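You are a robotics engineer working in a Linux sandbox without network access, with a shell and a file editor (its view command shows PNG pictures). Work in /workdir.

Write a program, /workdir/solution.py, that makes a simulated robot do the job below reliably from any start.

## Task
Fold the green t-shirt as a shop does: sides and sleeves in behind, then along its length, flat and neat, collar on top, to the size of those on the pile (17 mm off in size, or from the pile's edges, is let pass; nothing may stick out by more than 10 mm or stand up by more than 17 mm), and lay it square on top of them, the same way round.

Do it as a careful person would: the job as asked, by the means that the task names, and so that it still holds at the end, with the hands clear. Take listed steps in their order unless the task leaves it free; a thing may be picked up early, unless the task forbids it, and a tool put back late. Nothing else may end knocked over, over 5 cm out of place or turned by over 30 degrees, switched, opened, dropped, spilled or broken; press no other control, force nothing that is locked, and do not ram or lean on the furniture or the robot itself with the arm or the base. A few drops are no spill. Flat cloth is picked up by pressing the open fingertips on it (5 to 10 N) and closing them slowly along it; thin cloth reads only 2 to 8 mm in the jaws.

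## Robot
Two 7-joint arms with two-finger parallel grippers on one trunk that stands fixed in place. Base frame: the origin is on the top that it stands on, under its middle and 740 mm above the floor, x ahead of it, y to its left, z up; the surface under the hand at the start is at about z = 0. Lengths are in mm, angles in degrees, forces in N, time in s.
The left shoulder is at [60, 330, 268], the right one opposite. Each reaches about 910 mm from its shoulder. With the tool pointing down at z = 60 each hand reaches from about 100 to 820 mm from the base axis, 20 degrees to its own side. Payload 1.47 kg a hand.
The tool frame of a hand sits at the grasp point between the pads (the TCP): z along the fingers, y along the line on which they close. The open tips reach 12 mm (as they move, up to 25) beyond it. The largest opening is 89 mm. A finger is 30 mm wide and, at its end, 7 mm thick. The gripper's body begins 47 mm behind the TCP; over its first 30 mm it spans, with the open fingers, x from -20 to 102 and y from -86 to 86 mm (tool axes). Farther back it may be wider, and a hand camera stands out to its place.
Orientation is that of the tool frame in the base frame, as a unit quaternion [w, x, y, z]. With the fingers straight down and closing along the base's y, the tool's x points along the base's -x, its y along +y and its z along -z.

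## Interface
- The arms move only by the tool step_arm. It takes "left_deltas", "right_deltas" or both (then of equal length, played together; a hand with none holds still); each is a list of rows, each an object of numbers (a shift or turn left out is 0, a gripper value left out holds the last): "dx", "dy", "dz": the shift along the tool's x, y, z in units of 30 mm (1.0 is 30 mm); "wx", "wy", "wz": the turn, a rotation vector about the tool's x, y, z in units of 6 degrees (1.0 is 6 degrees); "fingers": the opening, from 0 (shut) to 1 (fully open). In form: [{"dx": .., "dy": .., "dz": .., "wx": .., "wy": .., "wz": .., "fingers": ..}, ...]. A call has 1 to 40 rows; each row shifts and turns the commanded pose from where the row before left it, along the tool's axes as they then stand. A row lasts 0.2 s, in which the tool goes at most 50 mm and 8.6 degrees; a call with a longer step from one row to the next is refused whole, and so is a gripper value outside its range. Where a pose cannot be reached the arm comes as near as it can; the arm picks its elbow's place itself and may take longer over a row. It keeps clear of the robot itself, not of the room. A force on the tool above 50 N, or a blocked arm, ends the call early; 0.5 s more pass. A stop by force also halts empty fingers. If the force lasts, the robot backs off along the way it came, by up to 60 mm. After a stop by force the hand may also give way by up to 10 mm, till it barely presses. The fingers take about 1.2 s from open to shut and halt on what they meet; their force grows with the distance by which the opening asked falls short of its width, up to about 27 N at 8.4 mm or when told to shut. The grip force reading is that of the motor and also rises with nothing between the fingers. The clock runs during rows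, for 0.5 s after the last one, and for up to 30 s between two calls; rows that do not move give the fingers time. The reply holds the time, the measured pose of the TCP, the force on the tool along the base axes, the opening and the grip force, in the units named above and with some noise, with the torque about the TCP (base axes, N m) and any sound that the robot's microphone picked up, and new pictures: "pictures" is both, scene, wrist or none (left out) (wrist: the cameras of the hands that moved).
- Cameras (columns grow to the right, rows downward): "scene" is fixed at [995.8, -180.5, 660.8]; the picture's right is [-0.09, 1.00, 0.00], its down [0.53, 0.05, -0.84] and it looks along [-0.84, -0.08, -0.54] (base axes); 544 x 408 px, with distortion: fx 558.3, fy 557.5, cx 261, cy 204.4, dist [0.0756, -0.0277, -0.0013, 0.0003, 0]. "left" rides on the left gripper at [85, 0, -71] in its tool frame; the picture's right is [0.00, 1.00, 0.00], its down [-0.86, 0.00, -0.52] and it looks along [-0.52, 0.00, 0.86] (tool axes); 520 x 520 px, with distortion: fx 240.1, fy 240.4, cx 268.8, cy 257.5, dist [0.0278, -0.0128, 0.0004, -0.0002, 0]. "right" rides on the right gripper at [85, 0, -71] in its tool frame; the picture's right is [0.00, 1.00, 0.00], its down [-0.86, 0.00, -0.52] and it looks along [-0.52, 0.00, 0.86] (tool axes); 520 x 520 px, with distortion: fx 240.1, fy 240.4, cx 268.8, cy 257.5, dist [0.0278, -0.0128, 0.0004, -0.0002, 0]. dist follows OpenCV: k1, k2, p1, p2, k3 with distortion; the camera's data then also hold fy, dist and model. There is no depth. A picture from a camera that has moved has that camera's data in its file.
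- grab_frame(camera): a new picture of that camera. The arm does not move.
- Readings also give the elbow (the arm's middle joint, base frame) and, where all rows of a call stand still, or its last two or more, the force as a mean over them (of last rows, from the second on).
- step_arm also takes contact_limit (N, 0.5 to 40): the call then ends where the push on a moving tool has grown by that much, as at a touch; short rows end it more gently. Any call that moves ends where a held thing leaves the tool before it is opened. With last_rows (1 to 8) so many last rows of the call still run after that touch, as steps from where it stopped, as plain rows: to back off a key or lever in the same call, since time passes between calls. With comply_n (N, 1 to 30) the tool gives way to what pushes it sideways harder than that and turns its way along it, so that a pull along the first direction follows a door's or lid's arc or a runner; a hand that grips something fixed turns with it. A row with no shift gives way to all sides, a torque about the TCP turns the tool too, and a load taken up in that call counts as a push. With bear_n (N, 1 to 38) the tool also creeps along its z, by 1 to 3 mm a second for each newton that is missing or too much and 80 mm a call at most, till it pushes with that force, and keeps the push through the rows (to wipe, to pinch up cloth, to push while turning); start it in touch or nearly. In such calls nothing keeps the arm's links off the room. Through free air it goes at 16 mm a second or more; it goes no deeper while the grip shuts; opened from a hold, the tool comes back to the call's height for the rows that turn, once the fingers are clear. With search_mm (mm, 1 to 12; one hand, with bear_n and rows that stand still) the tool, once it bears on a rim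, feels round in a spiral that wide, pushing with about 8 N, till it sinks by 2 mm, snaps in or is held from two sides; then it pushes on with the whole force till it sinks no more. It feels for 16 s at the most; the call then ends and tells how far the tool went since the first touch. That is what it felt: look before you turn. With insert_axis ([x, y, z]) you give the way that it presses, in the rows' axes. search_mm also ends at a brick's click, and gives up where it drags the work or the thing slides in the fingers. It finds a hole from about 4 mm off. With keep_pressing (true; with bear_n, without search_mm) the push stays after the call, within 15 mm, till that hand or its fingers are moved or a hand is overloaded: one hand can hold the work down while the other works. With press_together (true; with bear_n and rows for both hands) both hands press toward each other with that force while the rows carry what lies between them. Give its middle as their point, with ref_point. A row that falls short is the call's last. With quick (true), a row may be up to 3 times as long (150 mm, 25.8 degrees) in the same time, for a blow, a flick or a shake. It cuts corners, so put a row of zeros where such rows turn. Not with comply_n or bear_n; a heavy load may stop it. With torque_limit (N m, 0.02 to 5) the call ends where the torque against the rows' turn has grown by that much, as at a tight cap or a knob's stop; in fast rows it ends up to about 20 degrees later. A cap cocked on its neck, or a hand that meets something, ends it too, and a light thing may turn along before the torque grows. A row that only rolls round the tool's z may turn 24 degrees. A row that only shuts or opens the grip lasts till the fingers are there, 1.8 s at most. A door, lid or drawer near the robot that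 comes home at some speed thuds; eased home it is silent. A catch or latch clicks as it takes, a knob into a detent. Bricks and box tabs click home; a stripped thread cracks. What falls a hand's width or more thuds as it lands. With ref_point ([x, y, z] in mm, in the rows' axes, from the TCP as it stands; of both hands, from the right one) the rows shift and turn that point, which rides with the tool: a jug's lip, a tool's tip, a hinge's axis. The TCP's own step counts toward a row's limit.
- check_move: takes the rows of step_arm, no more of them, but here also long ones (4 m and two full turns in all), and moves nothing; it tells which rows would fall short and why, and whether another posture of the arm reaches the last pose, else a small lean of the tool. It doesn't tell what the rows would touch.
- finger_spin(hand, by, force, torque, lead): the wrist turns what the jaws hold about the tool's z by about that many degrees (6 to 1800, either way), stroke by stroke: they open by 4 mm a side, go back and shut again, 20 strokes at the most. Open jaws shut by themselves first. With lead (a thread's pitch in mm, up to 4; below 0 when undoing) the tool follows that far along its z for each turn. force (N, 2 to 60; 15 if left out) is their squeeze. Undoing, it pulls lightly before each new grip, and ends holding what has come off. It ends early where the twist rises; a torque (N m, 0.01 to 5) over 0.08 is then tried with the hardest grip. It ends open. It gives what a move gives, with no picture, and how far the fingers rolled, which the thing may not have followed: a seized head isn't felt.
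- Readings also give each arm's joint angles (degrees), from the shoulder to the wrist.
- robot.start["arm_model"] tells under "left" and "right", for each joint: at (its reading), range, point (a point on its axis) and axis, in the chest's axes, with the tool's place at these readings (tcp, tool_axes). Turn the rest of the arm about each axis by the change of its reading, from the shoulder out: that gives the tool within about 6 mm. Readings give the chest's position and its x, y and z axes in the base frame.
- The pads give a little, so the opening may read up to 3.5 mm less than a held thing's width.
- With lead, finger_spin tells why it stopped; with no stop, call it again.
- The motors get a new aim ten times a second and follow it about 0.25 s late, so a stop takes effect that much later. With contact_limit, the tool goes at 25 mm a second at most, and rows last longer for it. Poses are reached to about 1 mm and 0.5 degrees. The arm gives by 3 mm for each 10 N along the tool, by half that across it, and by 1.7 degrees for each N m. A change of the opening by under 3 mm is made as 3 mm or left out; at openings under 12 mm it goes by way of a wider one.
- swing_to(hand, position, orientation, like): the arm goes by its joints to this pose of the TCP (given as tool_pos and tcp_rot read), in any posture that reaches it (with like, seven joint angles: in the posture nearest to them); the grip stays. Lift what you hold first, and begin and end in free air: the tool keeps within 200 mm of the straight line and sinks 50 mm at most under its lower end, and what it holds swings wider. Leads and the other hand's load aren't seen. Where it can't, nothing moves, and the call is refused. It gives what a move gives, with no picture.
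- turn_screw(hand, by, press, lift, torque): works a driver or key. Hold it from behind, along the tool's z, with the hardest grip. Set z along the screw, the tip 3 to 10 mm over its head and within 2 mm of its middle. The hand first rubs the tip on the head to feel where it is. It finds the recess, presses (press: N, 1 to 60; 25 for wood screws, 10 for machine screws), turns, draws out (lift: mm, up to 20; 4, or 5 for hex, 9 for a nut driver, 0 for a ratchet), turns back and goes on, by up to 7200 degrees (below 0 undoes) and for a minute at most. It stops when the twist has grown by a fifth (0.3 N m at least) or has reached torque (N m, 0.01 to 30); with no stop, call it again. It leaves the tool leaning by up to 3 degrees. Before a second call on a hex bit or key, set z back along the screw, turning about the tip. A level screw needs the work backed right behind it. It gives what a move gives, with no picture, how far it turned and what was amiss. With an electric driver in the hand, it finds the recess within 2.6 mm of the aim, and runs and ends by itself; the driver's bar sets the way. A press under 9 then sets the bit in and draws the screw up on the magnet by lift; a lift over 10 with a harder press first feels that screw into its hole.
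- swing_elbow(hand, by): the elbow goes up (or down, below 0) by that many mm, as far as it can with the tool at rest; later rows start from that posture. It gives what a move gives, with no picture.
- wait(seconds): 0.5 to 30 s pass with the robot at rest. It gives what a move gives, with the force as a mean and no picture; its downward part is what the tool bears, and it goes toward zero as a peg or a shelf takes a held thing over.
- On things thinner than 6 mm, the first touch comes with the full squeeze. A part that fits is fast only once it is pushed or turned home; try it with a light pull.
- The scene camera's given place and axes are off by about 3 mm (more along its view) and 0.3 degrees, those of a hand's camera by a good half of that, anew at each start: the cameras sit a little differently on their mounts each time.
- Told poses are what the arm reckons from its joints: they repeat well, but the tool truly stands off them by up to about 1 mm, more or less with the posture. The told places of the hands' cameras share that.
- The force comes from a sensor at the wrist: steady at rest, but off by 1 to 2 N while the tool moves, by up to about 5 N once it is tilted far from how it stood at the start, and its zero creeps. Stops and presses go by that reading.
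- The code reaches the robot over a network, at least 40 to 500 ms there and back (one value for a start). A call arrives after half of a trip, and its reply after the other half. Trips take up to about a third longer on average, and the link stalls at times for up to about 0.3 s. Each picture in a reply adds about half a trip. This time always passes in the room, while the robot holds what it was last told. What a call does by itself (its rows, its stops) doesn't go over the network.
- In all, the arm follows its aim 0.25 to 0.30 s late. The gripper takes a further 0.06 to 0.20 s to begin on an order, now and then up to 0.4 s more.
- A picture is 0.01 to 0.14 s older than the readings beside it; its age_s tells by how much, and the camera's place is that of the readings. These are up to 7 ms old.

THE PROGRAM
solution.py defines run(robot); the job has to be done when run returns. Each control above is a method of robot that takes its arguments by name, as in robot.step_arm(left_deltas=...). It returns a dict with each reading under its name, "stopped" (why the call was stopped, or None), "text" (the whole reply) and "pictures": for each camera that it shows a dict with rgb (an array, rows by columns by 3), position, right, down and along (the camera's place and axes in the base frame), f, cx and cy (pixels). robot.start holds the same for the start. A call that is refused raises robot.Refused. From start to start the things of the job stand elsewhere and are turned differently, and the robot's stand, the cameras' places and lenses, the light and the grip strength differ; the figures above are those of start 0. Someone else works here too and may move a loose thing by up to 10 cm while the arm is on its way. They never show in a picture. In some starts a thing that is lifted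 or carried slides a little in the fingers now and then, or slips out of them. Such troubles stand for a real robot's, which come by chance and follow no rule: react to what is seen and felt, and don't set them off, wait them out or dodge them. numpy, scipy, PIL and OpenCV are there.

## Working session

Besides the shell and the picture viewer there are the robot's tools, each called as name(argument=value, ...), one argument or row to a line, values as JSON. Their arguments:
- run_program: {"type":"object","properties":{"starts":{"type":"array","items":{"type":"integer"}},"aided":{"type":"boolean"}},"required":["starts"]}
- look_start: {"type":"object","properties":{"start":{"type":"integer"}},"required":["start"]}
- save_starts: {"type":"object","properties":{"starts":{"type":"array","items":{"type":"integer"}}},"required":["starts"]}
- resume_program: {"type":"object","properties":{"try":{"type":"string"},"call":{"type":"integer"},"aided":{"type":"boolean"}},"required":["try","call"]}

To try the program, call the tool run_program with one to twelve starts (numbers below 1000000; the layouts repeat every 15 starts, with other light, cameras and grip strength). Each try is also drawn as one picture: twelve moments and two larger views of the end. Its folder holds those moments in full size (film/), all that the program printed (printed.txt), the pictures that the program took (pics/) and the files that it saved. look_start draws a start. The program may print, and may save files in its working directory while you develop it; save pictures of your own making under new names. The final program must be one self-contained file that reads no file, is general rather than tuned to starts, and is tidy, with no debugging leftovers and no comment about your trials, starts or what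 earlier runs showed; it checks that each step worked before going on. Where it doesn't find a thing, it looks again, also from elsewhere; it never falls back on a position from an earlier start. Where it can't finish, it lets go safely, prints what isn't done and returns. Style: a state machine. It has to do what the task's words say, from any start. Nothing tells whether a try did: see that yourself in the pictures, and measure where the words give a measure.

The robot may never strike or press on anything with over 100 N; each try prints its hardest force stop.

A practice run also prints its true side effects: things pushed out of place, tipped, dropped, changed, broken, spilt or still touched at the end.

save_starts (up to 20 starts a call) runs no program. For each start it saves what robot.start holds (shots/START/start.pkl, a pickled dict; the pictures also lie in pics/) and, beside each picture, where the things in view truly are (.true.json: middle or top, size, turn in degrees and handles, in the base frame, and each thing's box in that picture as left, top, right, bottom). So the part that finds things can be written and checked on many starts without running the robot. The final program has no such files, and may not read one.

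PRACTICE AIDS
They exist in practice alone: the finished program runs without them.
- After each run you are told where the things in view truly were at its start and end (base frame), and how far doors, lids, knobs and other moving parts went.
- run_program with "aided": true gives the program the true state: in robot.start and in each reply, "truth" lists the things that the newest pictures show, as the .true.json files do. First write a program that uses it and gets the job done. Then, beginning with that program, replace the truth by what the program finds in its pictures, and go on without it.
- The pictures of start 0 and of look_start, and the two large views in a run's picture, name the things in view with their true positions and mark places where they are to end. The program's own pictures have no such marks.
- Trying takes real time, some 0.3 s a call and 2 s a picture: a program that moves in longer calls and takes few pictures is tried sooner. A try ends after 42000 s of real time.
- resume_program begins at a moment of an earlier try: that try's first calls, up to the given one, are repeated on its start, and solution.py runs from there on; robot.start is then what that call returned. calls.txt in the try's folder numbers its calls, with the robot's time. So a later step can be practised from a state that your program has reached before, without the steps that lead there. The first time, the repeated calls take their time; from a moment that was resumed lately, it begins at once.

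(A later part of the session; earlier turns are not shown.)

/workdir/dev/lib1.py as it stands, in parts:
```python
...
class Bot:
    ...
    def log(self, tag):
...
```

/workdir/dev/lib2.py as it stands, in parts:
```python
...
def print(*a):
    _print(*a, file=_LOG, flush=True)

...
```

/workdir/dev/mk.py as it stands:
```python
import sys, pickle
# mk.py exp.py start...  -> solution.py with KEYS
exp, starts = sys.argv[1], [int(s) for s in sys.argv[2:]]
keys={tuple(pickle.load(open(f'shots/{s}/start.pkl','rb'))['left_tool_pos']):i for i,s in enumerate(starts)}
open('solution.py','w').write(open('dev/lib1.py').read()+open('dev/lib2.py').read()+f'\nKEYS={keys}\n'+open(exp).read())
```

run_program(
  starts=[58],
  aided=true,
)

```text
start 58: the program ran to its end; ended at 86 s after 34 calls; force stops 0; side effects: none; picture: runs/014_start58/film.png
truly, at the start (base frame, mm): green t-shirt middle [233.0, 21.0, 2.0], its own corners (two of the hem, then the upper outer ends) [[34.0, -184.0, 2.0], [364.0, -232.0, 2.0], [499.0, 98.0, 3.0], [0.0, 171.0, 3.0]], the middle of its top edge [263.0, 222.0, 2.0], 100% lying open; folded blue t-shirt middle [246.0, 481.0, 31.0], turned -92.0 degrees; folded yellow t-shirt middle [256.0, 470.0, 10.0], turned -95.0 degrees
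truly, at the end (base frame, mm): green t-shirt middle [233.0, 21.0, 2.0], its own corners (two of the hem, then the upper outer ends) [[34.0, -184.0, 2.0], [364.0, -232.0, 2.0], [499.0, 98.0, 3.0], [0.0, 171.0, 3.0]], the middle of its top edge [263.0, 222.0, 2.0], 100% lying open
```

```bash
cd /workdir; grep -h -E "OFF|stopped" runs/014_*/log.txt | cut -c1-250;  python3 dev/mk.py dev/e7.py 13 28 43 58 73 88 103 118 133 148
```

```text
(no output)
```

run_program(
  starts=[13,28,43,58,73,88,103,118,133,148],
  aided=true,
)

```text
start 13: the program ran to its end; ended at 107 s after 40 calls; force stops 0; side effects: none; picture: runs/015_start13/film.png
truly, at the start (base frame, mm): green t-shirt middle [233.0, 21.0, 2.0], its own corners (two of the hem, then the upper outer ends) [[34.0, -184.0, 2.0], [364.0, -232.0, 2.0], [499.0, 98.0, 3.0], [0.0, 171.0, 3.0]], the middle of its top edge [263.0, 222.0, 2.0], 100% lying open; folded blue t-shirt middle [246.0, 481.0, 31.0], turned -92.0 degrees; folded yellow t-shirt middle [256.0, 470.0, 10.0], turned -95.0 degrees
truly, at the end (base frame, mm): green t-shirt middle [392.0, -28.0, 14.0], its own corners (two of the hem, then the upper outer ends) [[315.0, 48.0, 5.0], [448.0, 60.0, 4.0], [389.0, 11.0, 10.0], [422.0, 25.0, 11.0]], the middle of its top edge [387.0, 87.0, 2.0], 29% lying open

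start 28: the program ran to its end; ended at 105 s after 43 calls; force stops 0; side effects: none; picture: runs/015_start28/film.png
truly, at the start (base frame, mm): green t-shirt middle [233.0, 21.0, 2.0], its own corners (two of the hem, then the upper outer ends) [[34.0, -184.0, 2.0], [364.0, -232.0, 2.0], [499.0, 98.0, 3.0], [0.0, 171.0, 3.0]], the middle of its top edge [263.0, 222.0, 2.0], 100% lying open; folded blue t-shirt middle [246.0, 481.0, 31.0], turned -92.0 degrees; folded yellow t-shirt middle [256.0, 470.0, 10.0], turned -95.0 degrees
truly, at the end (base frame, mm): green t-shirt middle [395.0, -17.0, 11.0], its own corners (two of the hem, then the upper outer ends) [[326.0, 77.0, 3.0], [440.0, 82.0, 5.0], [386.0, 48.0, 6.0], [404.0, 37.0, 11.0]], the middle of its top edge [399.0, 97.0, 2.0], 31% lying open

start 43: the program ran to its end; ended at 127 s after 60 calls; force stops 1, the hardest at 71 N; side effects: none; picture: runs/015_start43/film.png
truly, at the start (base frame, mm): green t-shirt middle [233.0, 21.0, 2.0], its own corners (two of the hem, then the upper outer ends) [[34.0, -184.0, 2.0], [364.0, -232.0, 2.0], [499.0, 98.0, 3.0], [0.0, 171.0, 3.0]], the middle of its top edge [263.0, 222.0, 2.0], 100% lying open; folded blue t-shirt middle [246.0, 481.0, 31.0], turned -92.0 degrees; folded yellow t-shirt middle [256.0, 470.0, 10.0], turned -95.0 degrees
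truly, at the end (base frame, mm): green t-shirt middle [395.0, -21.0, 13.0], its own corners (two of the hem, then the upper outer ends) [[336.0, 60.0, 3.0], [443.0, 62.0, 4.0], [368.0, 37.0, 6.0], [429.0, 26.0, 14.0]], the middle of its top edge [393.0, 94.0, 2.0], 30% lying open

start 58: the program ran to its end; ended at 119 s after 46 calls; force stops 0; side effects: none; picture: runs/015_start58/film.png
truly, at the start (base frame, mm): green t-shirt middle [233.0, 21.0, 2.0], its own corners (two of the hem, then the upper outer ends) [[34.0, -184.0, 2.0], [364.0, -232.0, 2.0], [499.0, 98.0, 3.0], [0.0, 171.0, 3.0]], the middle of its top edge [263.0, 222.0, 2.0], 100% lying open; folded blue t-shirt middle [246.0, 481.0, 31.0], turned -92.0 degrees; folded yellow t-shirt middle [256.0, 470.0, 10.0], turned -95.0 degrees
truly, at the end (base frame, mm): green t-shirt middle [392.0, -29.0, 13.0], its own corners (two of the hem, then the upper outer ends) [[322.0, 45.0, 3.0], [433.0, 48.0, 7.0], [359.0, 22.0, 6.0], [428.0, 30.0, 20.0]], the middle of its top edge [386.0, 96.0, 2.0], 31% lying open

start 73: the program ran to its end; ended at 129 s after 40 calls; force stops 0; side effects: none; picture: runs/015_start73/film.png
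truly, at the start (base frame, mm): green t-shirt middle [233.0, 21.0, 2.0], its own corners (two of the hem, then the upper outer ends) [[34.0, -184.0, 2.0], [364.0, -232.0, 2.0], [499.0, 98.0, 3.0], [0.0, 171.0, 3.0]], the middle of its top edge [263.0, 222.0, 2.0], 100% lying open; folded blue t-shirt middle [246.0, 481.0, 31.0], turned -92.0 degrees; folded yellow t-shirt middle [256.0, 470.0, 10.0], turned -95.0 degrees
truly, at the end (base frame, mm): green t-shirt middle [358.0, -69.0, 13.0], its own corners (two of the hem, then the upper outer ends) [[357.0, 23.0, 3.0], [427.0, -21.0, 5.0], [365.0, -20.0, 5.0], [415.0, -7.0, 3.0]], the middle of its top edge [420.0, 31.0, 2.0], 30% lying open

start 88: the program ran to its end; ended at 102 s after 41 calls; force stops 0; side effects: none; picture: runs/015_start88/film.png
truly, at the start (base frame, mm): green t-shirt middle [233.0, 21.0, 2.0], its own corners (two of the hem, then the upper outer ends) [[34.0, -184.0, 2.0], [364.0, -232.0, 2.0], [499.0, 98.0, 3.0], [0.0, 171.0, 3.0]], the middle of its top edge [263.0, 222.0, 2.0], 100% lying open; folded blue t-shirt middle [246.0, 481.0, 31.0], turned -92.0 degrees; folded yellow t-shirt middle [256.0, 470.0, 10.0], turned -95.0 degrees
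truly, at the end (base frame, mm): green t-shirt middle [396.0, -9.0, 16.0], its own corners (two of the hem, then the upper outer ends) [[360.0, 60.0, 8.0], [460.0, 75.0, 5.0], [377.0, 54.0, 2.0], [425.0, 51.0, 20.0]], the middle of its top edge [405.0, 98.0, 2.0], 29% lying open

start 103: the program ran to its end; ended at 107 s after 38 calls; force stops 0; side effects: none; picture: runs/015_start103/film.png
truly, at the start (base frame, mm): green t-shirt middle [233.0, 21.0, 2.0], its own corners (two of the hem, then the upper outer ends) [[34.0, -184.0, 2.0], [364.0, -232.0, 2.0], [499.0, 98.0, 3.0], [0.0, 171.0, 3.0]], the middle of its top edge [263.0, 222.0, 2.0], 100% lying open; folded blue t-shirt middle [246.0, 481.0, 31.0], turned -92.0 degrees; folded yellow t-shirt middle [256.0, 470.0, 10.0], turned -95.0 degrees
truly, at the end (base frame, mm): green t-shirt middle [386.0, -21.0, 13.0], its own corners (two of the hem, then the upper outer ends) [[310.0, 77.0, 5.0], [432.0, 49.0, 2.0], [382.0, 29.0, 5.0], [422.0, 35.0, 23.0]], the middle of its top edge [389.0, 90.0, 2.0], 28% lying open

start 118: the program ran to its end; ended at 100 s after 30 calls; force stops 0; side effects: none; picture: runs/015_start118/film.png
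truly, at the start (base frame, mm): green t-shirt middle [233.0, 21.0, 2.0], its own corners (two of the hem, then the upper outer ends) [[34.0, -184.0, 2.0], [364.0, -232.0, 2.0], [499.0, 98.0, 3.0], [0.0, 171.0, 3.0]], the middle of its top edge [263.0, 222.0, 2.0], 100% lying open; folded blue t-shirt middle [246.0, 481.0, 31.0], turned -92.0 degrees; folded yellow t-shirt middle [256.0, 470.0, 10.0], turned -95.0 degrees
truly, at the end (base frame, mm): green t-shirt middle [413.0, -36.0, 12.0], its own corners (two of the hem, then the upper outer ends) [[308.0, 30.0, 5.0], [435.0, 52.0, 1.0], [395.0, 44.0, 7.0], [426.0, 18.0, 15.0]], the middle of its top edge [376.0, 69.0, 2.0], 31% lying open

start 133: the program ran to its end; ended at 102 s after 40 calls; force stops 0; side effects: none; picture: runs/015_start133/film.png
truly, at the start (base frame, mm): green t-shirt middle [233.0, 21.0, 2.0], its own corners (two of the hem, then the upper outer ends) [[34.0, -184.0, 2.0], [364.0, -232.0, 2.0], [499.0, 98.0, 3.0], [0.0, 171.0, 3.0]], the middle of its top edge [263.0, 222.0, 2.0], 100% lying open; folded blue t-shirt middle [246.0, 481.0, 31.0], turned -92.0 degrees; folded yellow t-shirt middle [256.0, 470.0, 10.0], turned -95.0 degrees
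truly, at the end (base frame, mm): green t-shirt middle [387.0, -33.0, 14.0], its own corners (two of the hem, then the upper outer ends) [[345.0, 53.0, 1.0], [419.0, 42.0, 4.0], [392.0, 13.0, 5.0], [439.0, 5.0, 20.0]], the middle of its top edge [387.0, 78.0, 2.0], 28% lying open

start 148: the program ran to its end; ended at 115 s after 48 calls; force stops 0; side effects: none; picture: runs/015_start148/film.png
truly, at the start (base frame, mm): green t-shirt middle [233.0, 21.0, 2.0], its own corners (two of the hem, then the upper outer ends) [[34.0, -184.0, 2.0], [364.0, -232.0, 2.0], [499.0, 98.0, 3.0], [0.0, 171.0, 3.0]], the middle of its top edge [263.0, 222.0, 2.0], 100% lying open; folded blue t-shirt middle [246.0, 481.0, 31.0], turned -92.0 degrees; folded yellow t-shirt middle [256.0, 470.0, 10.0], turned -95.0 degrees
truly, at the end (base frame, mm): green t-shirt middle [388.0, -23.0, 12.0], its own corners (two of the hem, then the upper outer ends) [[296.0, 43.0, 3.0], [437.0, 67.0, 4.0], [367.0, 16.0, 9.0], [434.0, 32.0, 19.0]], the middle of its top edge [394.0, 96.0, 2.0], 29% lying open
```

```bash
cd /workdir; cat > tmp/rep.py <<'EOF'
import sys,re,glob,os,cv2,numpy as np
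run=sys.argv[1]; tags=sys.argv[2].split(','); pat=sys.argv[3] if len(sys.argv)>3 else 'RECT|LOC|stopped|OFF'
ds=sorted(glob.glob(f'runs/{run}_start*'),key=lambda d:int(d.split('start')[1]))
for d in ds:
    L=open(d+'/log.txt').read().replace('np.float64','').split('\n')
    print('==',d[14:],L[0])
    for l in L[1:]:
        if re.search(pat,l): print('   ',re.sub(r'\s+',' ',l).replace(', ',',')[:230])
rows=[]
for k in range(0,len(ds),5):
  for tag in tags:
    r=[]
    for d in ds[k:k+5]:
        f=f'{d}/top_{tag}.png'
        im=cv2.imread(f) if os.path.exists(f) else np.zeros((320,300,3),np.uint8)
        im=cv2.resize(im,(270,288)); cv2.putText(im,d[14:],(225,280),0,0.5,(0,255,255)); r.append(im)
    while len(r)<5: r.append(r[0]*0)
    rows.append(np.hstack(r))
cv2.imwrite('tmp/a.png',np.vstack(rows))
EOF
python3 tmp/rep.py 015 folded,pressed 'RECT|LOC.*(fold2|folded|pressed|creased)|stopped|OFF'
```

```text
== 13 {'pr': 'open'}
     LOC 52s fold2 own [[-4,36,2],[4,-13,1],[343,82,1],[321,-23,5]] neck [429,15,2] cor [[423,-72,7],[422,92,17],[-2,93,7],[5,-81,2]] top 22.0
     RECT folded 226 204 at -11 2 0.6 fill 0.885
     LOC 91s folded own [[60,72,5],[68,-57,4],[22,1,10],[36,-31,11]] neck [100,1,2] cor [[90,-97,4],[93,99,14],[-97,89,32],[-107,-81,7]] top 38.0
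     stopped: stopped in row 2 (left hand): the held thing left the tool; the commanded pose is now the measured one
     stopped: stopped in row 2 (left hand): the held thing left the tool; the commanded pose is now the measured one
     stopped: stopped in row 2 (left hand): the held thing left the tool; the commanded pose is now the measured one
     OFF left [-1.9 2.7 -8.8 0. -0.1 0.2] ['stopped in row 2 (left hand): the held thing left the tool; the commanded pose is now the measured one']
     RECT pressed 230 205 at -7 -1 1.6 fill 0.862
     LOC 107s pressed own [[66,73,5],[73,-59,4],[26,1,10],[39,-32,11]] neck [102,0,2] cor [[90,-99,5],[95,98,14],[-98,87,22],[-110,-79,14]] top 34.0
== 28 {'fast': 1, 'pr': 'shut'}
     LOC 44s fold2 own [[-1,38,2],[6,-15,1],[348,61,1],[337,-24,4]] neck [429,7,2] cor [[417,-88,5],[422,95,12],[0,95,8],[5,-83,2]] top 23.0
     RECT folded 229 226 at -6 -8 0.6 fill 0.847
     LOC 79s folded own [[80,73,2],[86,-40,4],[51,15,6],[42,-3,11]] neck [103,1,2] cor [[83,-115,7],[95,100,14],[-101,97,16],[-106,-85,15]] top 33.0
     OFF left [ 2.8 -3.1 12.1 -0.3 0.5 -0.3] []
     OFF left [ -3.7 3.7 -15.4 0.1 -0.3 0.3] []
     OFF left [ 1.8 -2.7 12.3 -0.2 0.3 0.1] []
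     OFF left [ -2.8 4.1 -15.4 -0. -0.5 -0. ] []
     OFF left [ 2.2 -3. 12.3 0.1 0.2 0. ] []
     OFF left [ -3.3 4.3 -15. -0.1 -0.6 0.2] []
     OFF left [ 1.5 -2.6 10.8 -0.1 -0.1 -0.1] []
     OFF left [ -2.7 3.2 -12.8 0.1 0.1 0.1] []
     OFF left [ 2.3 -2.4 10. 0.1 0.7 -0.1] []
     OFF left [ -2.6 2.8 -11.1 -0.2 -0.7 0.1] []
     RECT pressed 233 227 at -5 -2 0.0 fill 0.842
     LOC 105s pressed own [[86,74,3],[90,-39,5],[56,14,6],[45,-3,11]] neck [105,1,2] cor [[82,-115,9],[97,100,16],[-107,97,22],[-109,-81,12]] top 32.0
== 43 {'crease': 1, 'pr': 'open'}
     LOC 46s fold2 own [[-1,35,2],[3,-12,1],[341,82,1],[330,-22,8]] neck [430,8,2] cor [[428,-70,14],[423,96,12],[0,93,7],[4,-80,2]] top 23.0
     OFF left [ 4.5 -2. 9.2 0.2 0.4 -0.4] []
     OFF right [ 2.9 1.6 9.5 -0.2 0.2 0.1] []
     stopped: stopped in row 2 (left hand): the force on the tool passed its limit at 71 N (the readings are from after the stop); the commanded pose is now the measured one
     OFF left [ 0.6 -0.1 -43.5 -0. 0. 0. ] ['stopped in row 2 (left hand): the force on the tool passed its limit at 71 N (the readings are from after the stop); the commanded pose is now the measured one']
     OFF right [ 0.1 0.2 -44.6 -0. 0.2 -0. ] ['stopped in row 2 (left hand): the force on the tool passed its limit at 71 N (the readings are from after the stop); the commanded pose is now the measured one']
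     OFF left [ 4.6 -3. 10. 0.2 0.2 -0.6] []
     OFF right [ 2.4 0.8 9.7 -0.3 0.2 0.1] []
     OFF left [ -5.3 3. -11.3 -0.1 -0.4 0.2] []
     OFF right [ -3. -2.2 -10. 0. -0.2 -0.1] []
     OFF left [ 4.6 -2.2 10.2 -0.2 0.6 -0. ] []
     OFF right [2.2 1.9 9.8 0. 0.2 0.1] []
     OFF left [ -4.2 2.8 -11. 0. -0.5 -0.3] []
     OFF right [ -2.4 -2.2 -10.9 0.2 -0.2 -0.1] []
     OFF left [ 1.8 -1.2 9.6 0.2 0.2 0.1] []
     OFF right [2.9 1.3 9.7 0. 0.4 0.2] []
     OFF left [ -3.3 1.1 -10.2 0.2 -0.2 0.1] []
     OFF right [-3.2 -1.4 -9.4 0. -0.2 -0.1] []
     OFF left [ 3.1 -1.2 9.5 -0.3 -0.1 -0.1] []
     OFF right [2.4 1.4 9.6 0. 0.1 0.1] []
     OFF left [ -2.7 1.2 -10. 0.2 -0.1 -0.1] []
     OFF right [ -3. -1.8 -10.5 0. -0.2 -0.1] []
     OFF left [ 2.9 -1. 9.7 0.2 0.1 -0.1] []
     OFF right [ 3.5 1.2 9.9 -0. 0.3 0. ] []
     OFF left [-3.7 1.2 -9.6 0. -0.2 -0.2] []
     OFF right [ -4. -1.4 -11.1 0. -0.3 0. ] []
     LOC 71s creased own [[1,28,2],[4,-16,1],[339,77,1],[328,-25,8]] neck [427,3,2] cor [[424,-73,10],[418,93,8],[0,92,11],[5,-84,2]] top 22.0
     RECT folded 230 213 at -11 -6 1.6 fill 0.874
     LOC 108s folded own [[71,59,2],[70,-45,4],[46,28,6],[35,-31,15]] neck [104,3,2] cor [[92,-105,10],[96,100,13],[-100,95,17],[-97,-80,15]] top 40.0
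     stopped: stopped in row 2 (left hand): the held thing left the tool; the commanded pose is now the measured one
     stopped: stopped in row 2 (left hand): the held thing left the tool; the commanded pose is now the measured one
     stopped: stopped in row 2 (left hand): the held thing left the tool; the commanded pose is now the measured one
     RECT pressed 237 213 at -6 -1 -0.6 fill 0.863
     LOC 126s pressed own [[75,61,3],[75,-45,4],[51,29,6],[39,-31,14]] neck [108,3,2] cor [[96,-106,11],[99,100,14],[-101,91,23],[-99,-82,10]] top 37.0
== 58 {'S': 45, 'pr': 'shut', 'f': 30}
     LOC 48s fold2 own [[-3,35,2],[6,-1,1],[345,76,1],[330,-42,5]] neck [430,18,2] cor [[427,-70,10],[422,94,16],[-2,93,8],[5,-73,2]] top 21.0
     RECT folded 239 210 at -10 2 1.3 fill 0.853
     LOC 87s folded own [[56,66,3],[57,-43,8],[32,30,6],[39,-38,20]] neck [105,1,2] cor [[93,99,8],[-117,74,21],[-109,-81,24],[94,-107,4]] top 41.0
     OFF left [ 3.1 -3.4 16.7 0. 0.5 0. ] []
     stopped: stopped in row 2 (left hand): the held thing left the tool; the commanded pose is now the measured one
     OFF left [ -4.2 4. -21.8 -0. -0.7 0.1] ['stopped in row 2 (left hand): the held thing left the tool; the commanded pose is now the measured one']
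     OFF left [ 1.4 -3.6 17. -0.3 0.6 0.2] []
     stopped: stopped in row 2 (left hand): the held thing left the tool; the commanded pose is now the measured one
     OFF left [ -2.3 5.6 -22. -0. -0.8 -0. ] ['stopped in row 2 (left hand): the held thing left the tool; the commanded pose is now the measured one']
     OFF left [ 3.1 -3.3 16. 0.2 1.1 -0.2] []
     OFF left [ -2.7 4.1 -18. -0.2 -1. 0.1] []
     OFF left [ 1.6 -4.2 16.5 -0.1 -0. 0.1] []
     stopped: stopped in row 2 (left hand): the held thing left the tool; the commanded pose is now the measured one
     OFF left [ -2.4 5.4 -20.2 0.1 -0. -0. ] ['stopped in row 2 (left hand): the held thing left the tool; the commanded pose is now the measured one']
     OFF left [ 1.5 -3.2 12.8 0. 0.5 -0.2] []
     OFF left [ -2.2 3.8 -14.4 0. -0.5 0.3] []
     RECT pressed 244 212 at -8 -2 1.6 fill 0.847
     LOC 118s pressed own [[62,67,3],[60,-43,7],[37,31,6],[42,-38,20]] neck [110,0,2] cor [[100,99,8],[-111,78,16],[-107,-76,15],[94,-108,5]] top 38.0
== 73 {'S': 68, 'k': 1.0, 'pr': 'out'}
     LOC 54s fold2 own [[4,23,2],[6,-11,1],[342,83,1],[343,-47,5]] neck [433,17,2] cor [[427,-71,6],[427,96,11],[3,92,7],[7,-81,2]] top 21.0
     RECT folded 240 227 at -12 10 0.5 fill 0.834
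     LOC 102s folded own [[66,46,3],[64,-34,5],[33,18,5],[69,-18,3]] neck [106,-3,2] cor [[91,-112,7],[89,114,8],[-108,76,13],[-110,-80,9]] top 36.0
     OFF left [ 5.7 0.4 8. 0.1 0.5 -0.3] []
     OFF left [ -7.7 3.2 -22. -0.1 -1. 0.6] []
     OFF left [ -4.4 3.7 -18.7 -0.3 -1. 0.2] []
     OFF left [ -5.8 2.3 -18.8 -0.5 -1. 0.1] []
     RECT pressed 245 228 at -49 23 -32.3 fill 0.79
     LOC 128s pressed own [[67,44,3],[67,-37,5],[35,15,5],[72,-20,3]] neck [107,-4,2] cor [[85,114,9],[-112,67,13],[-92,-85,26],[91,-110,14]] top 47.0
== 88 {'w': (73, 73), 'pr': 'in'}
     LOC 46s fold2 own [[3,26,2],[4,-14,1],[345,81,2],[337,-52,5]] neck [432,9,2] cor [[426,-76,3],[427,87,13],[4,91,10],[5,-84,2]] top 20.0
     RECT folded 226 220 at -11 -6 -1.1 fill 0.846
     LOC 82s folded own [[60,42,9],[82,-57,5],[57,24,2],[56,-22,20]] neck [100,0,2] cor [[84,-108,6],[87,108,7],[-102,90,16],[-91,-88,11]] top 38.0
     OFF left [ 1.2 -7.3 5.5 -0.1 0.2 -1.3] []
     stopped: stopped in row 2 (left hand): the held thing left the tool; the commanded pose is now the measured one
     OFF left [ -3. 8.3 -14.2 0.1 -0.6 1.3] ['stopped in row 2 (left hand): the held thing left the tool; the commanded pose is now the measured one']
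     RECT pressed 227 220 at 4 -1 -1.7 fill 0.841
     LOC 102s pressed own [[61,42,8],[81,-56,5],[56,25,2],[55,-23,20]] neck [101,0,2] cor [[89,107,7],[-103,89,13],[-94,-86,8],[84,-107,6]] top 38.0
== 103 {'apex': 215, 'pr': 'pinch'}
     LOC 47s fold2 own [[-2,41,2],[0,-11,2],[335,85,1],[330,-47,5]] neck [427,15,2] cor [[422,-69,3],[421,93,15],[-2,96,8],[3,-81,4]] top 20.0
     RECT folded 230 205 at -8 6 -0.6 fill 0.874
     LOC 84s folded own [[87,76,5],[59,-45,2],[39,5,5],[47,-35,21]] neck [105,-2,2] cor [[99,-91,9],[97,94,22],[-99,87,21],[-99,-89,15]] top 38.0
     RECT pressed 228 206 at -9 -1 1.7 fill 0.87
     LOC 107s pressed own [[93,75,5],[62,-45,2],[43,4,5],[48,-35,23]] neck [104,-3,2] cor [[97,-93,9],[96,92,24],[-97,88,20],[-103,-84,9]] top 35.0
== 118 {'fast': 1, 'apex': 220, 'pr': 'iron'}
     LOC 47s fold2 own [[2,35,2],[5,-9,1],[345,80,1],[330,-26,5]] neck [430,19,2] cor [[424,-69,10],[426,96,16],[2,96,14],[4,-74,10]] top 22.0
     RECT folded 225 229 at -7 -2 -1.6 fill 0.837
     LOC 84s folded own [[86,84,5],[66,-41,1],[72,-2,8],[39,-23,15]] neck [101,8,2] cor [[86,113,19],[-100,93,14],[-105,-76,16],[79,-118,10]] top 37.0
     RECT pressed 230 232 at -22 -26 20.2 fill 0.836
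     LOC 100s pressed own [[89,87,5],[69,-40,1],[74,0,7],[40,-21,15]] neck [104,10,2] cor [[80,-116,10],[90,113,24],[-97,103,14],[-104,-75,21]] top 34.0
== 133 {'op': 64, 'pr': 'open', 'inset': 30}
     LOC 45s fold2 own [[0,35,2],[0,-11,2],[333,88,1],[340,-49,5]] neck [425,5,2] cor [[423,-71,9],[417,94,9],[0,96,16],[2,-80,3]] top 21.0
     RECT folded 228 195 at -24 5 1.7 fill 0.885
     LOC 84s folded own [[75,39,2],[64,-33,4],[34,-5,5],[26,-52,20]] neck [100,-1,2] cor [[96,-90,6],[94,94,15],[-95,91,22],[-107,-81,26]] top 37.0
     stopped: stopped in row 2 (left hand): the held thing left the tool; the commanded pose is now the measured one
     stopped: stopped in row 2 (left hand): the held thing left the tool; the commanded pose is now the measured one
     stopped: stopped in row 2 (left hand): the held thing left the tool; the commanded pose is now the measured one
     RECT pressed 229 194 at -1 0 -1.1 fill 0.891
     LOC 102s pressed own [[75,41,1],[64,-32,4],[35,-5,5],[27,-52,20]] neck [100,-1,2] cor [[97,-91,6],[93,94,16],[-100,90,10],[-112,-80,13]] top 34.0
== 148 {'w': (70, 82), 'pr': 'mid'}
     LOC 47s fold2 own [[-4,44,2],[5,-9,1],[343,84,2],[330,-50,5]] neck [429,7,2] cor [[427,-71,11],[425,87,8],[0,97,10],[5,-77,13]] top 22.0
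     RECT folded 226 211 at -12 12 -0.6 fill 0.838
     LOC 86s folded own [[52,81,3],[74,-56,4],[25,13,8],[42,-54,22]] neck [104,-13,2] cor [[100,-103,7],[95,83,16],[-106,66,10],[-99,-98,14]] top 37.0
     stopped: stopped in row 2 (left hand): the held thing left the tool; the commanded pose is now the measured one
     stopped: stopped in row 2 (left hand): the held thing left the tool; the commanded pose is now the measured one
     stopped: stopped in row 2 (left hand): the held thing left the tool; the commanded pose is now the measured one
     OFF left [-2.5 2.2 -8.5 0.2 -0.1 0.2] ['stopped in row 2 (left hand): the held thing left the tool; the commanded pose is now the measured one']
     stopped: stopped in row 2 (left hand): the held thing left the tool; the commanded pose is now the measured one
     stopped: stopped in row 2 (left hand): the held thing left the tool; the commanded pose is now the measured one
     RECT pressed 236 209 at -5 1 -0.6 fill 0.825
     LOC 114s pressed own [[56,83,3],[82,-56,4],[30,12,9],[47,-54,19]] neck [110,-13,2] cor [[96,82,17],[-108,63,20],[-101,-99,14],[104,-103,6]] top 34.0
```

View /workdir/tmp/a.png

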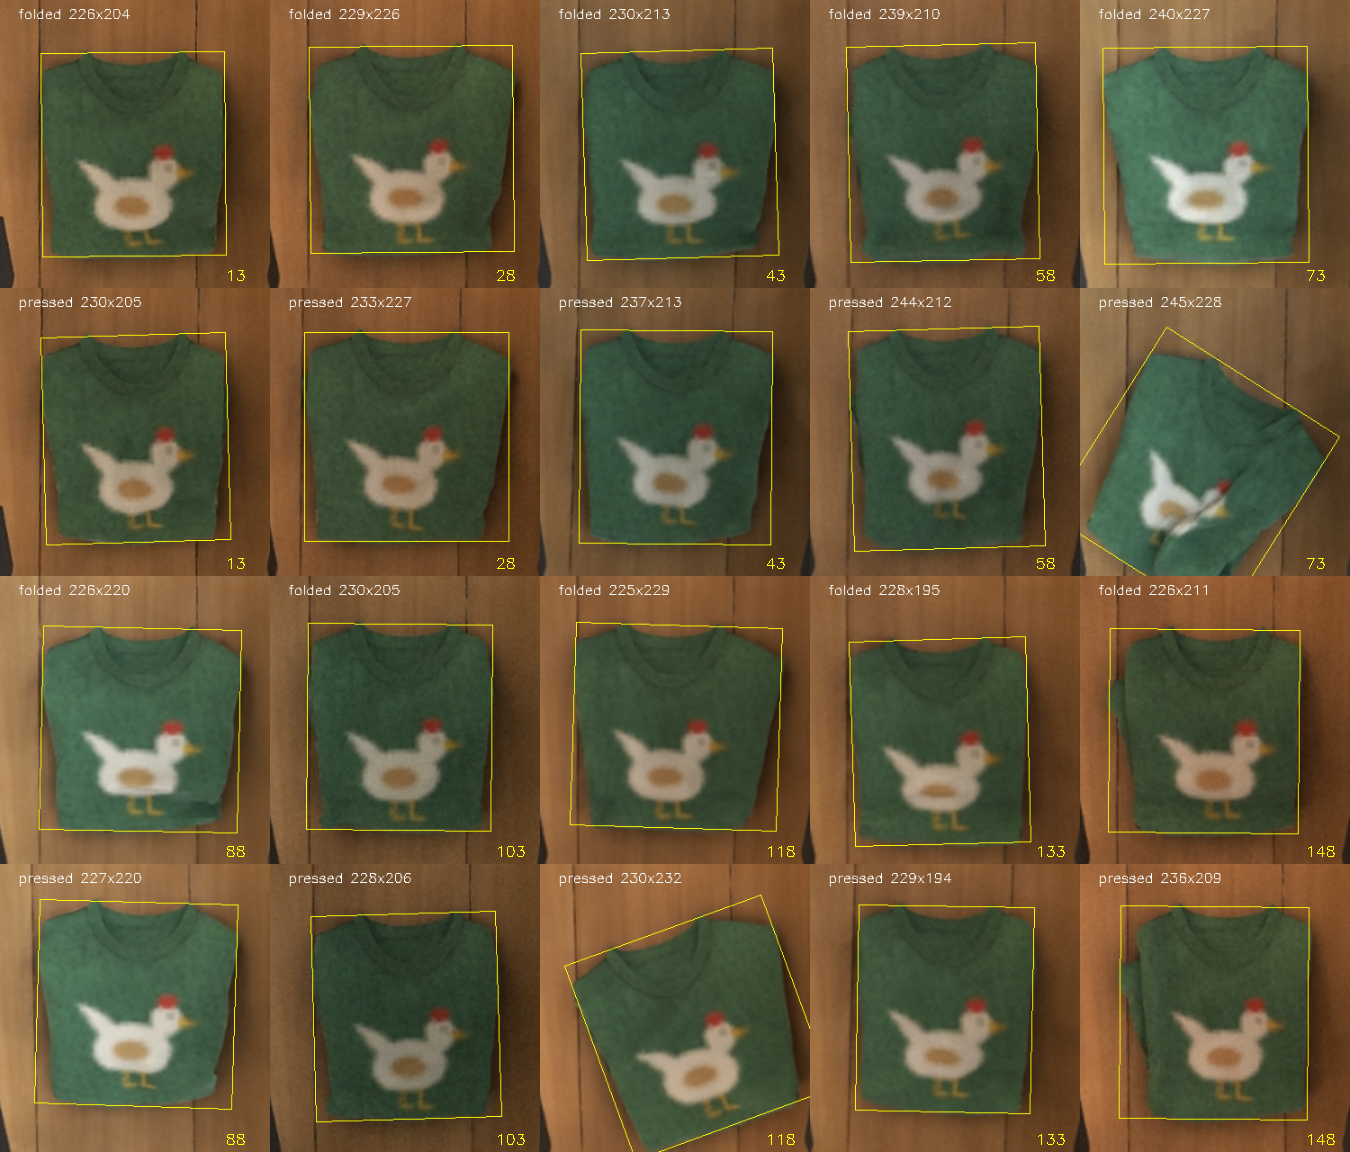

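```bash
cd /workdir; grep -h DAB runs/015_start{13,28,58}/log.txt | tr '\n' ' '; ls runs/015_start133/pics/*right.png; python3 - <<'EOF'
import cv2,glob,numpy as np
a=[cv2.imread(f'runs/013_start13/pics/027_{c}.png') for c in ('scene','left','right')]
r1=np.hstack([cv2.resize(a[0],(520,390)),a[1][:390],a[2][:390]])
r=[]
for s in (133,13,28):
    f=sorted(glob.glob(f'runs/015_start{s}/pics/*right.png'))
    r.append(np.vstack([cv2.resize(cv2.imread(x)[60:260,130:400],(520,385),interpolation=cv2.INTER_CUBIC)[:300] for x in f[-2:]]))
cv2.imwrite('tmp/a.png',np.vstack([r1,np.hstack(r)]))
EOF
```

```text
  DAB [9.9]   DAB [12.8]   DAB [13.5]   DAB [22.8]   DAB [29.5]   DAB [25.5]   DAB [22.5]   DAB [18.7]   DAB [32.2]   DAB [38.5]   DAB [28.6]   DAB [35.0]   DAB [22.2] runs/015_start133/pics/000_right.png
runs/015_start133/pics/012_right.png
runs/015_start133/pics/020_right.png
runs/015_start133/pics/034_right.png
runs/015_start133/pics/052_right.png
```

View /workdir/tmp/a.png

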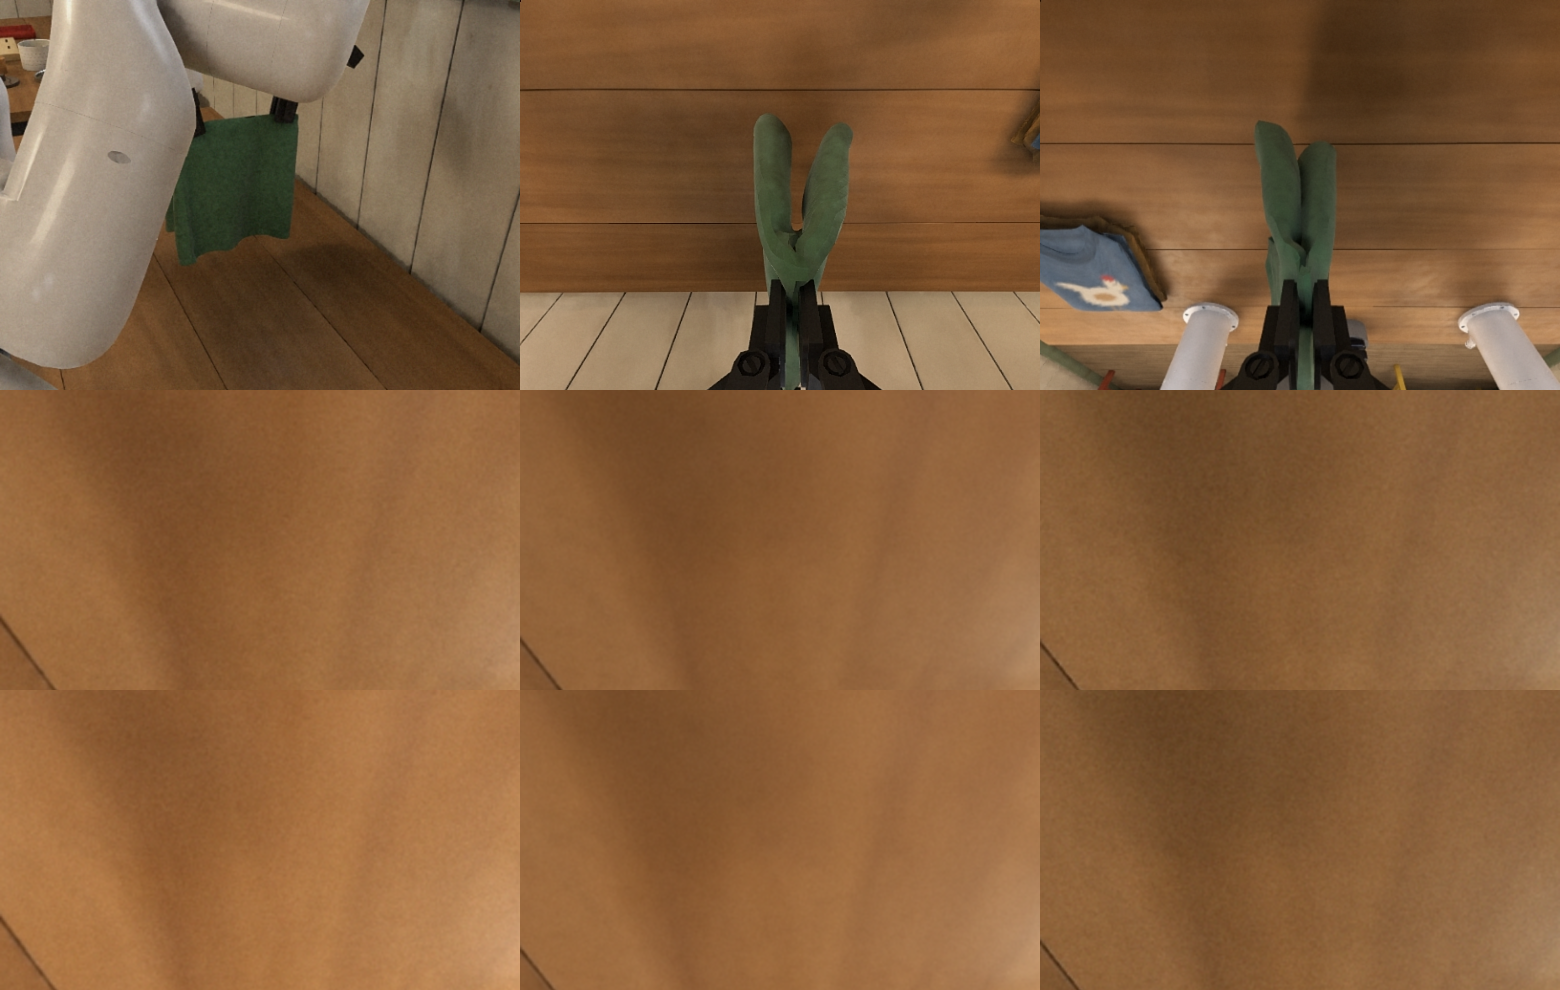

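```bash
cd /workdir; grep -n -B3 -A3 "71 N" runs/015_start43/calls.txt | cut -c1-420 | head -30; grep -B4 -A4 -m1 "71 N" runs/015_start43/log.txt | cut -c1-160; sed -n 18,24p runs/015_start43/calls.txt | cut -c1-500
```

```text
  PINCH [np.float64(2.4), np.float64(2.8)] [(np.float64(2.3), 4.5, 9.7), (np.float64(3.1), 4.8, 4.5)]
  LOC 46s fold2 own [[-1, 35, 2], [3, -12, 1], [341, 82, 1], [330, -22, 8]] neck [430, 8, 2] cor [[428, -70, 14], [423, 96, 12], [0, 93, 7], [4, -80, 2]] top 23
   OFF left [ 4.5 -2.   9.2  0.2  0.4 -0.4] []
   OFF right [ 2.9  1.6  9.5 -0.2  0.2  0.1] []
   stopped: stopped in row 2 (left hand): the force on the tool passed its limit at 71 N (the readings are from after the stop); the commanded pose is now the m
   OFF left [  0.6  -0.1 -43.5  -0.    0.    0. ] ['stopped in row 2 (left hand): the force on the tool passed its limit at 71 N (the readings are from after th
   OFF right [  0.1   0.2 -44.6  -0.    0.2  -0. ] ['stopped in row 2 (left hand): the force on the tool passed its limit at 71 N (the readings are from after t
  DAB [43.2, 28.0]
   OFF left [ 4.6 -3.  10.   0.2  0.2 -0.6] []
18 49.9 s step_arm
19 51.0 s step_arm
20 52.2 s step_arm
21 53.5 s step_arm
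22 54.5 s step_arm
23 55.8 s step_arm
24 57.0 s step_arm
```

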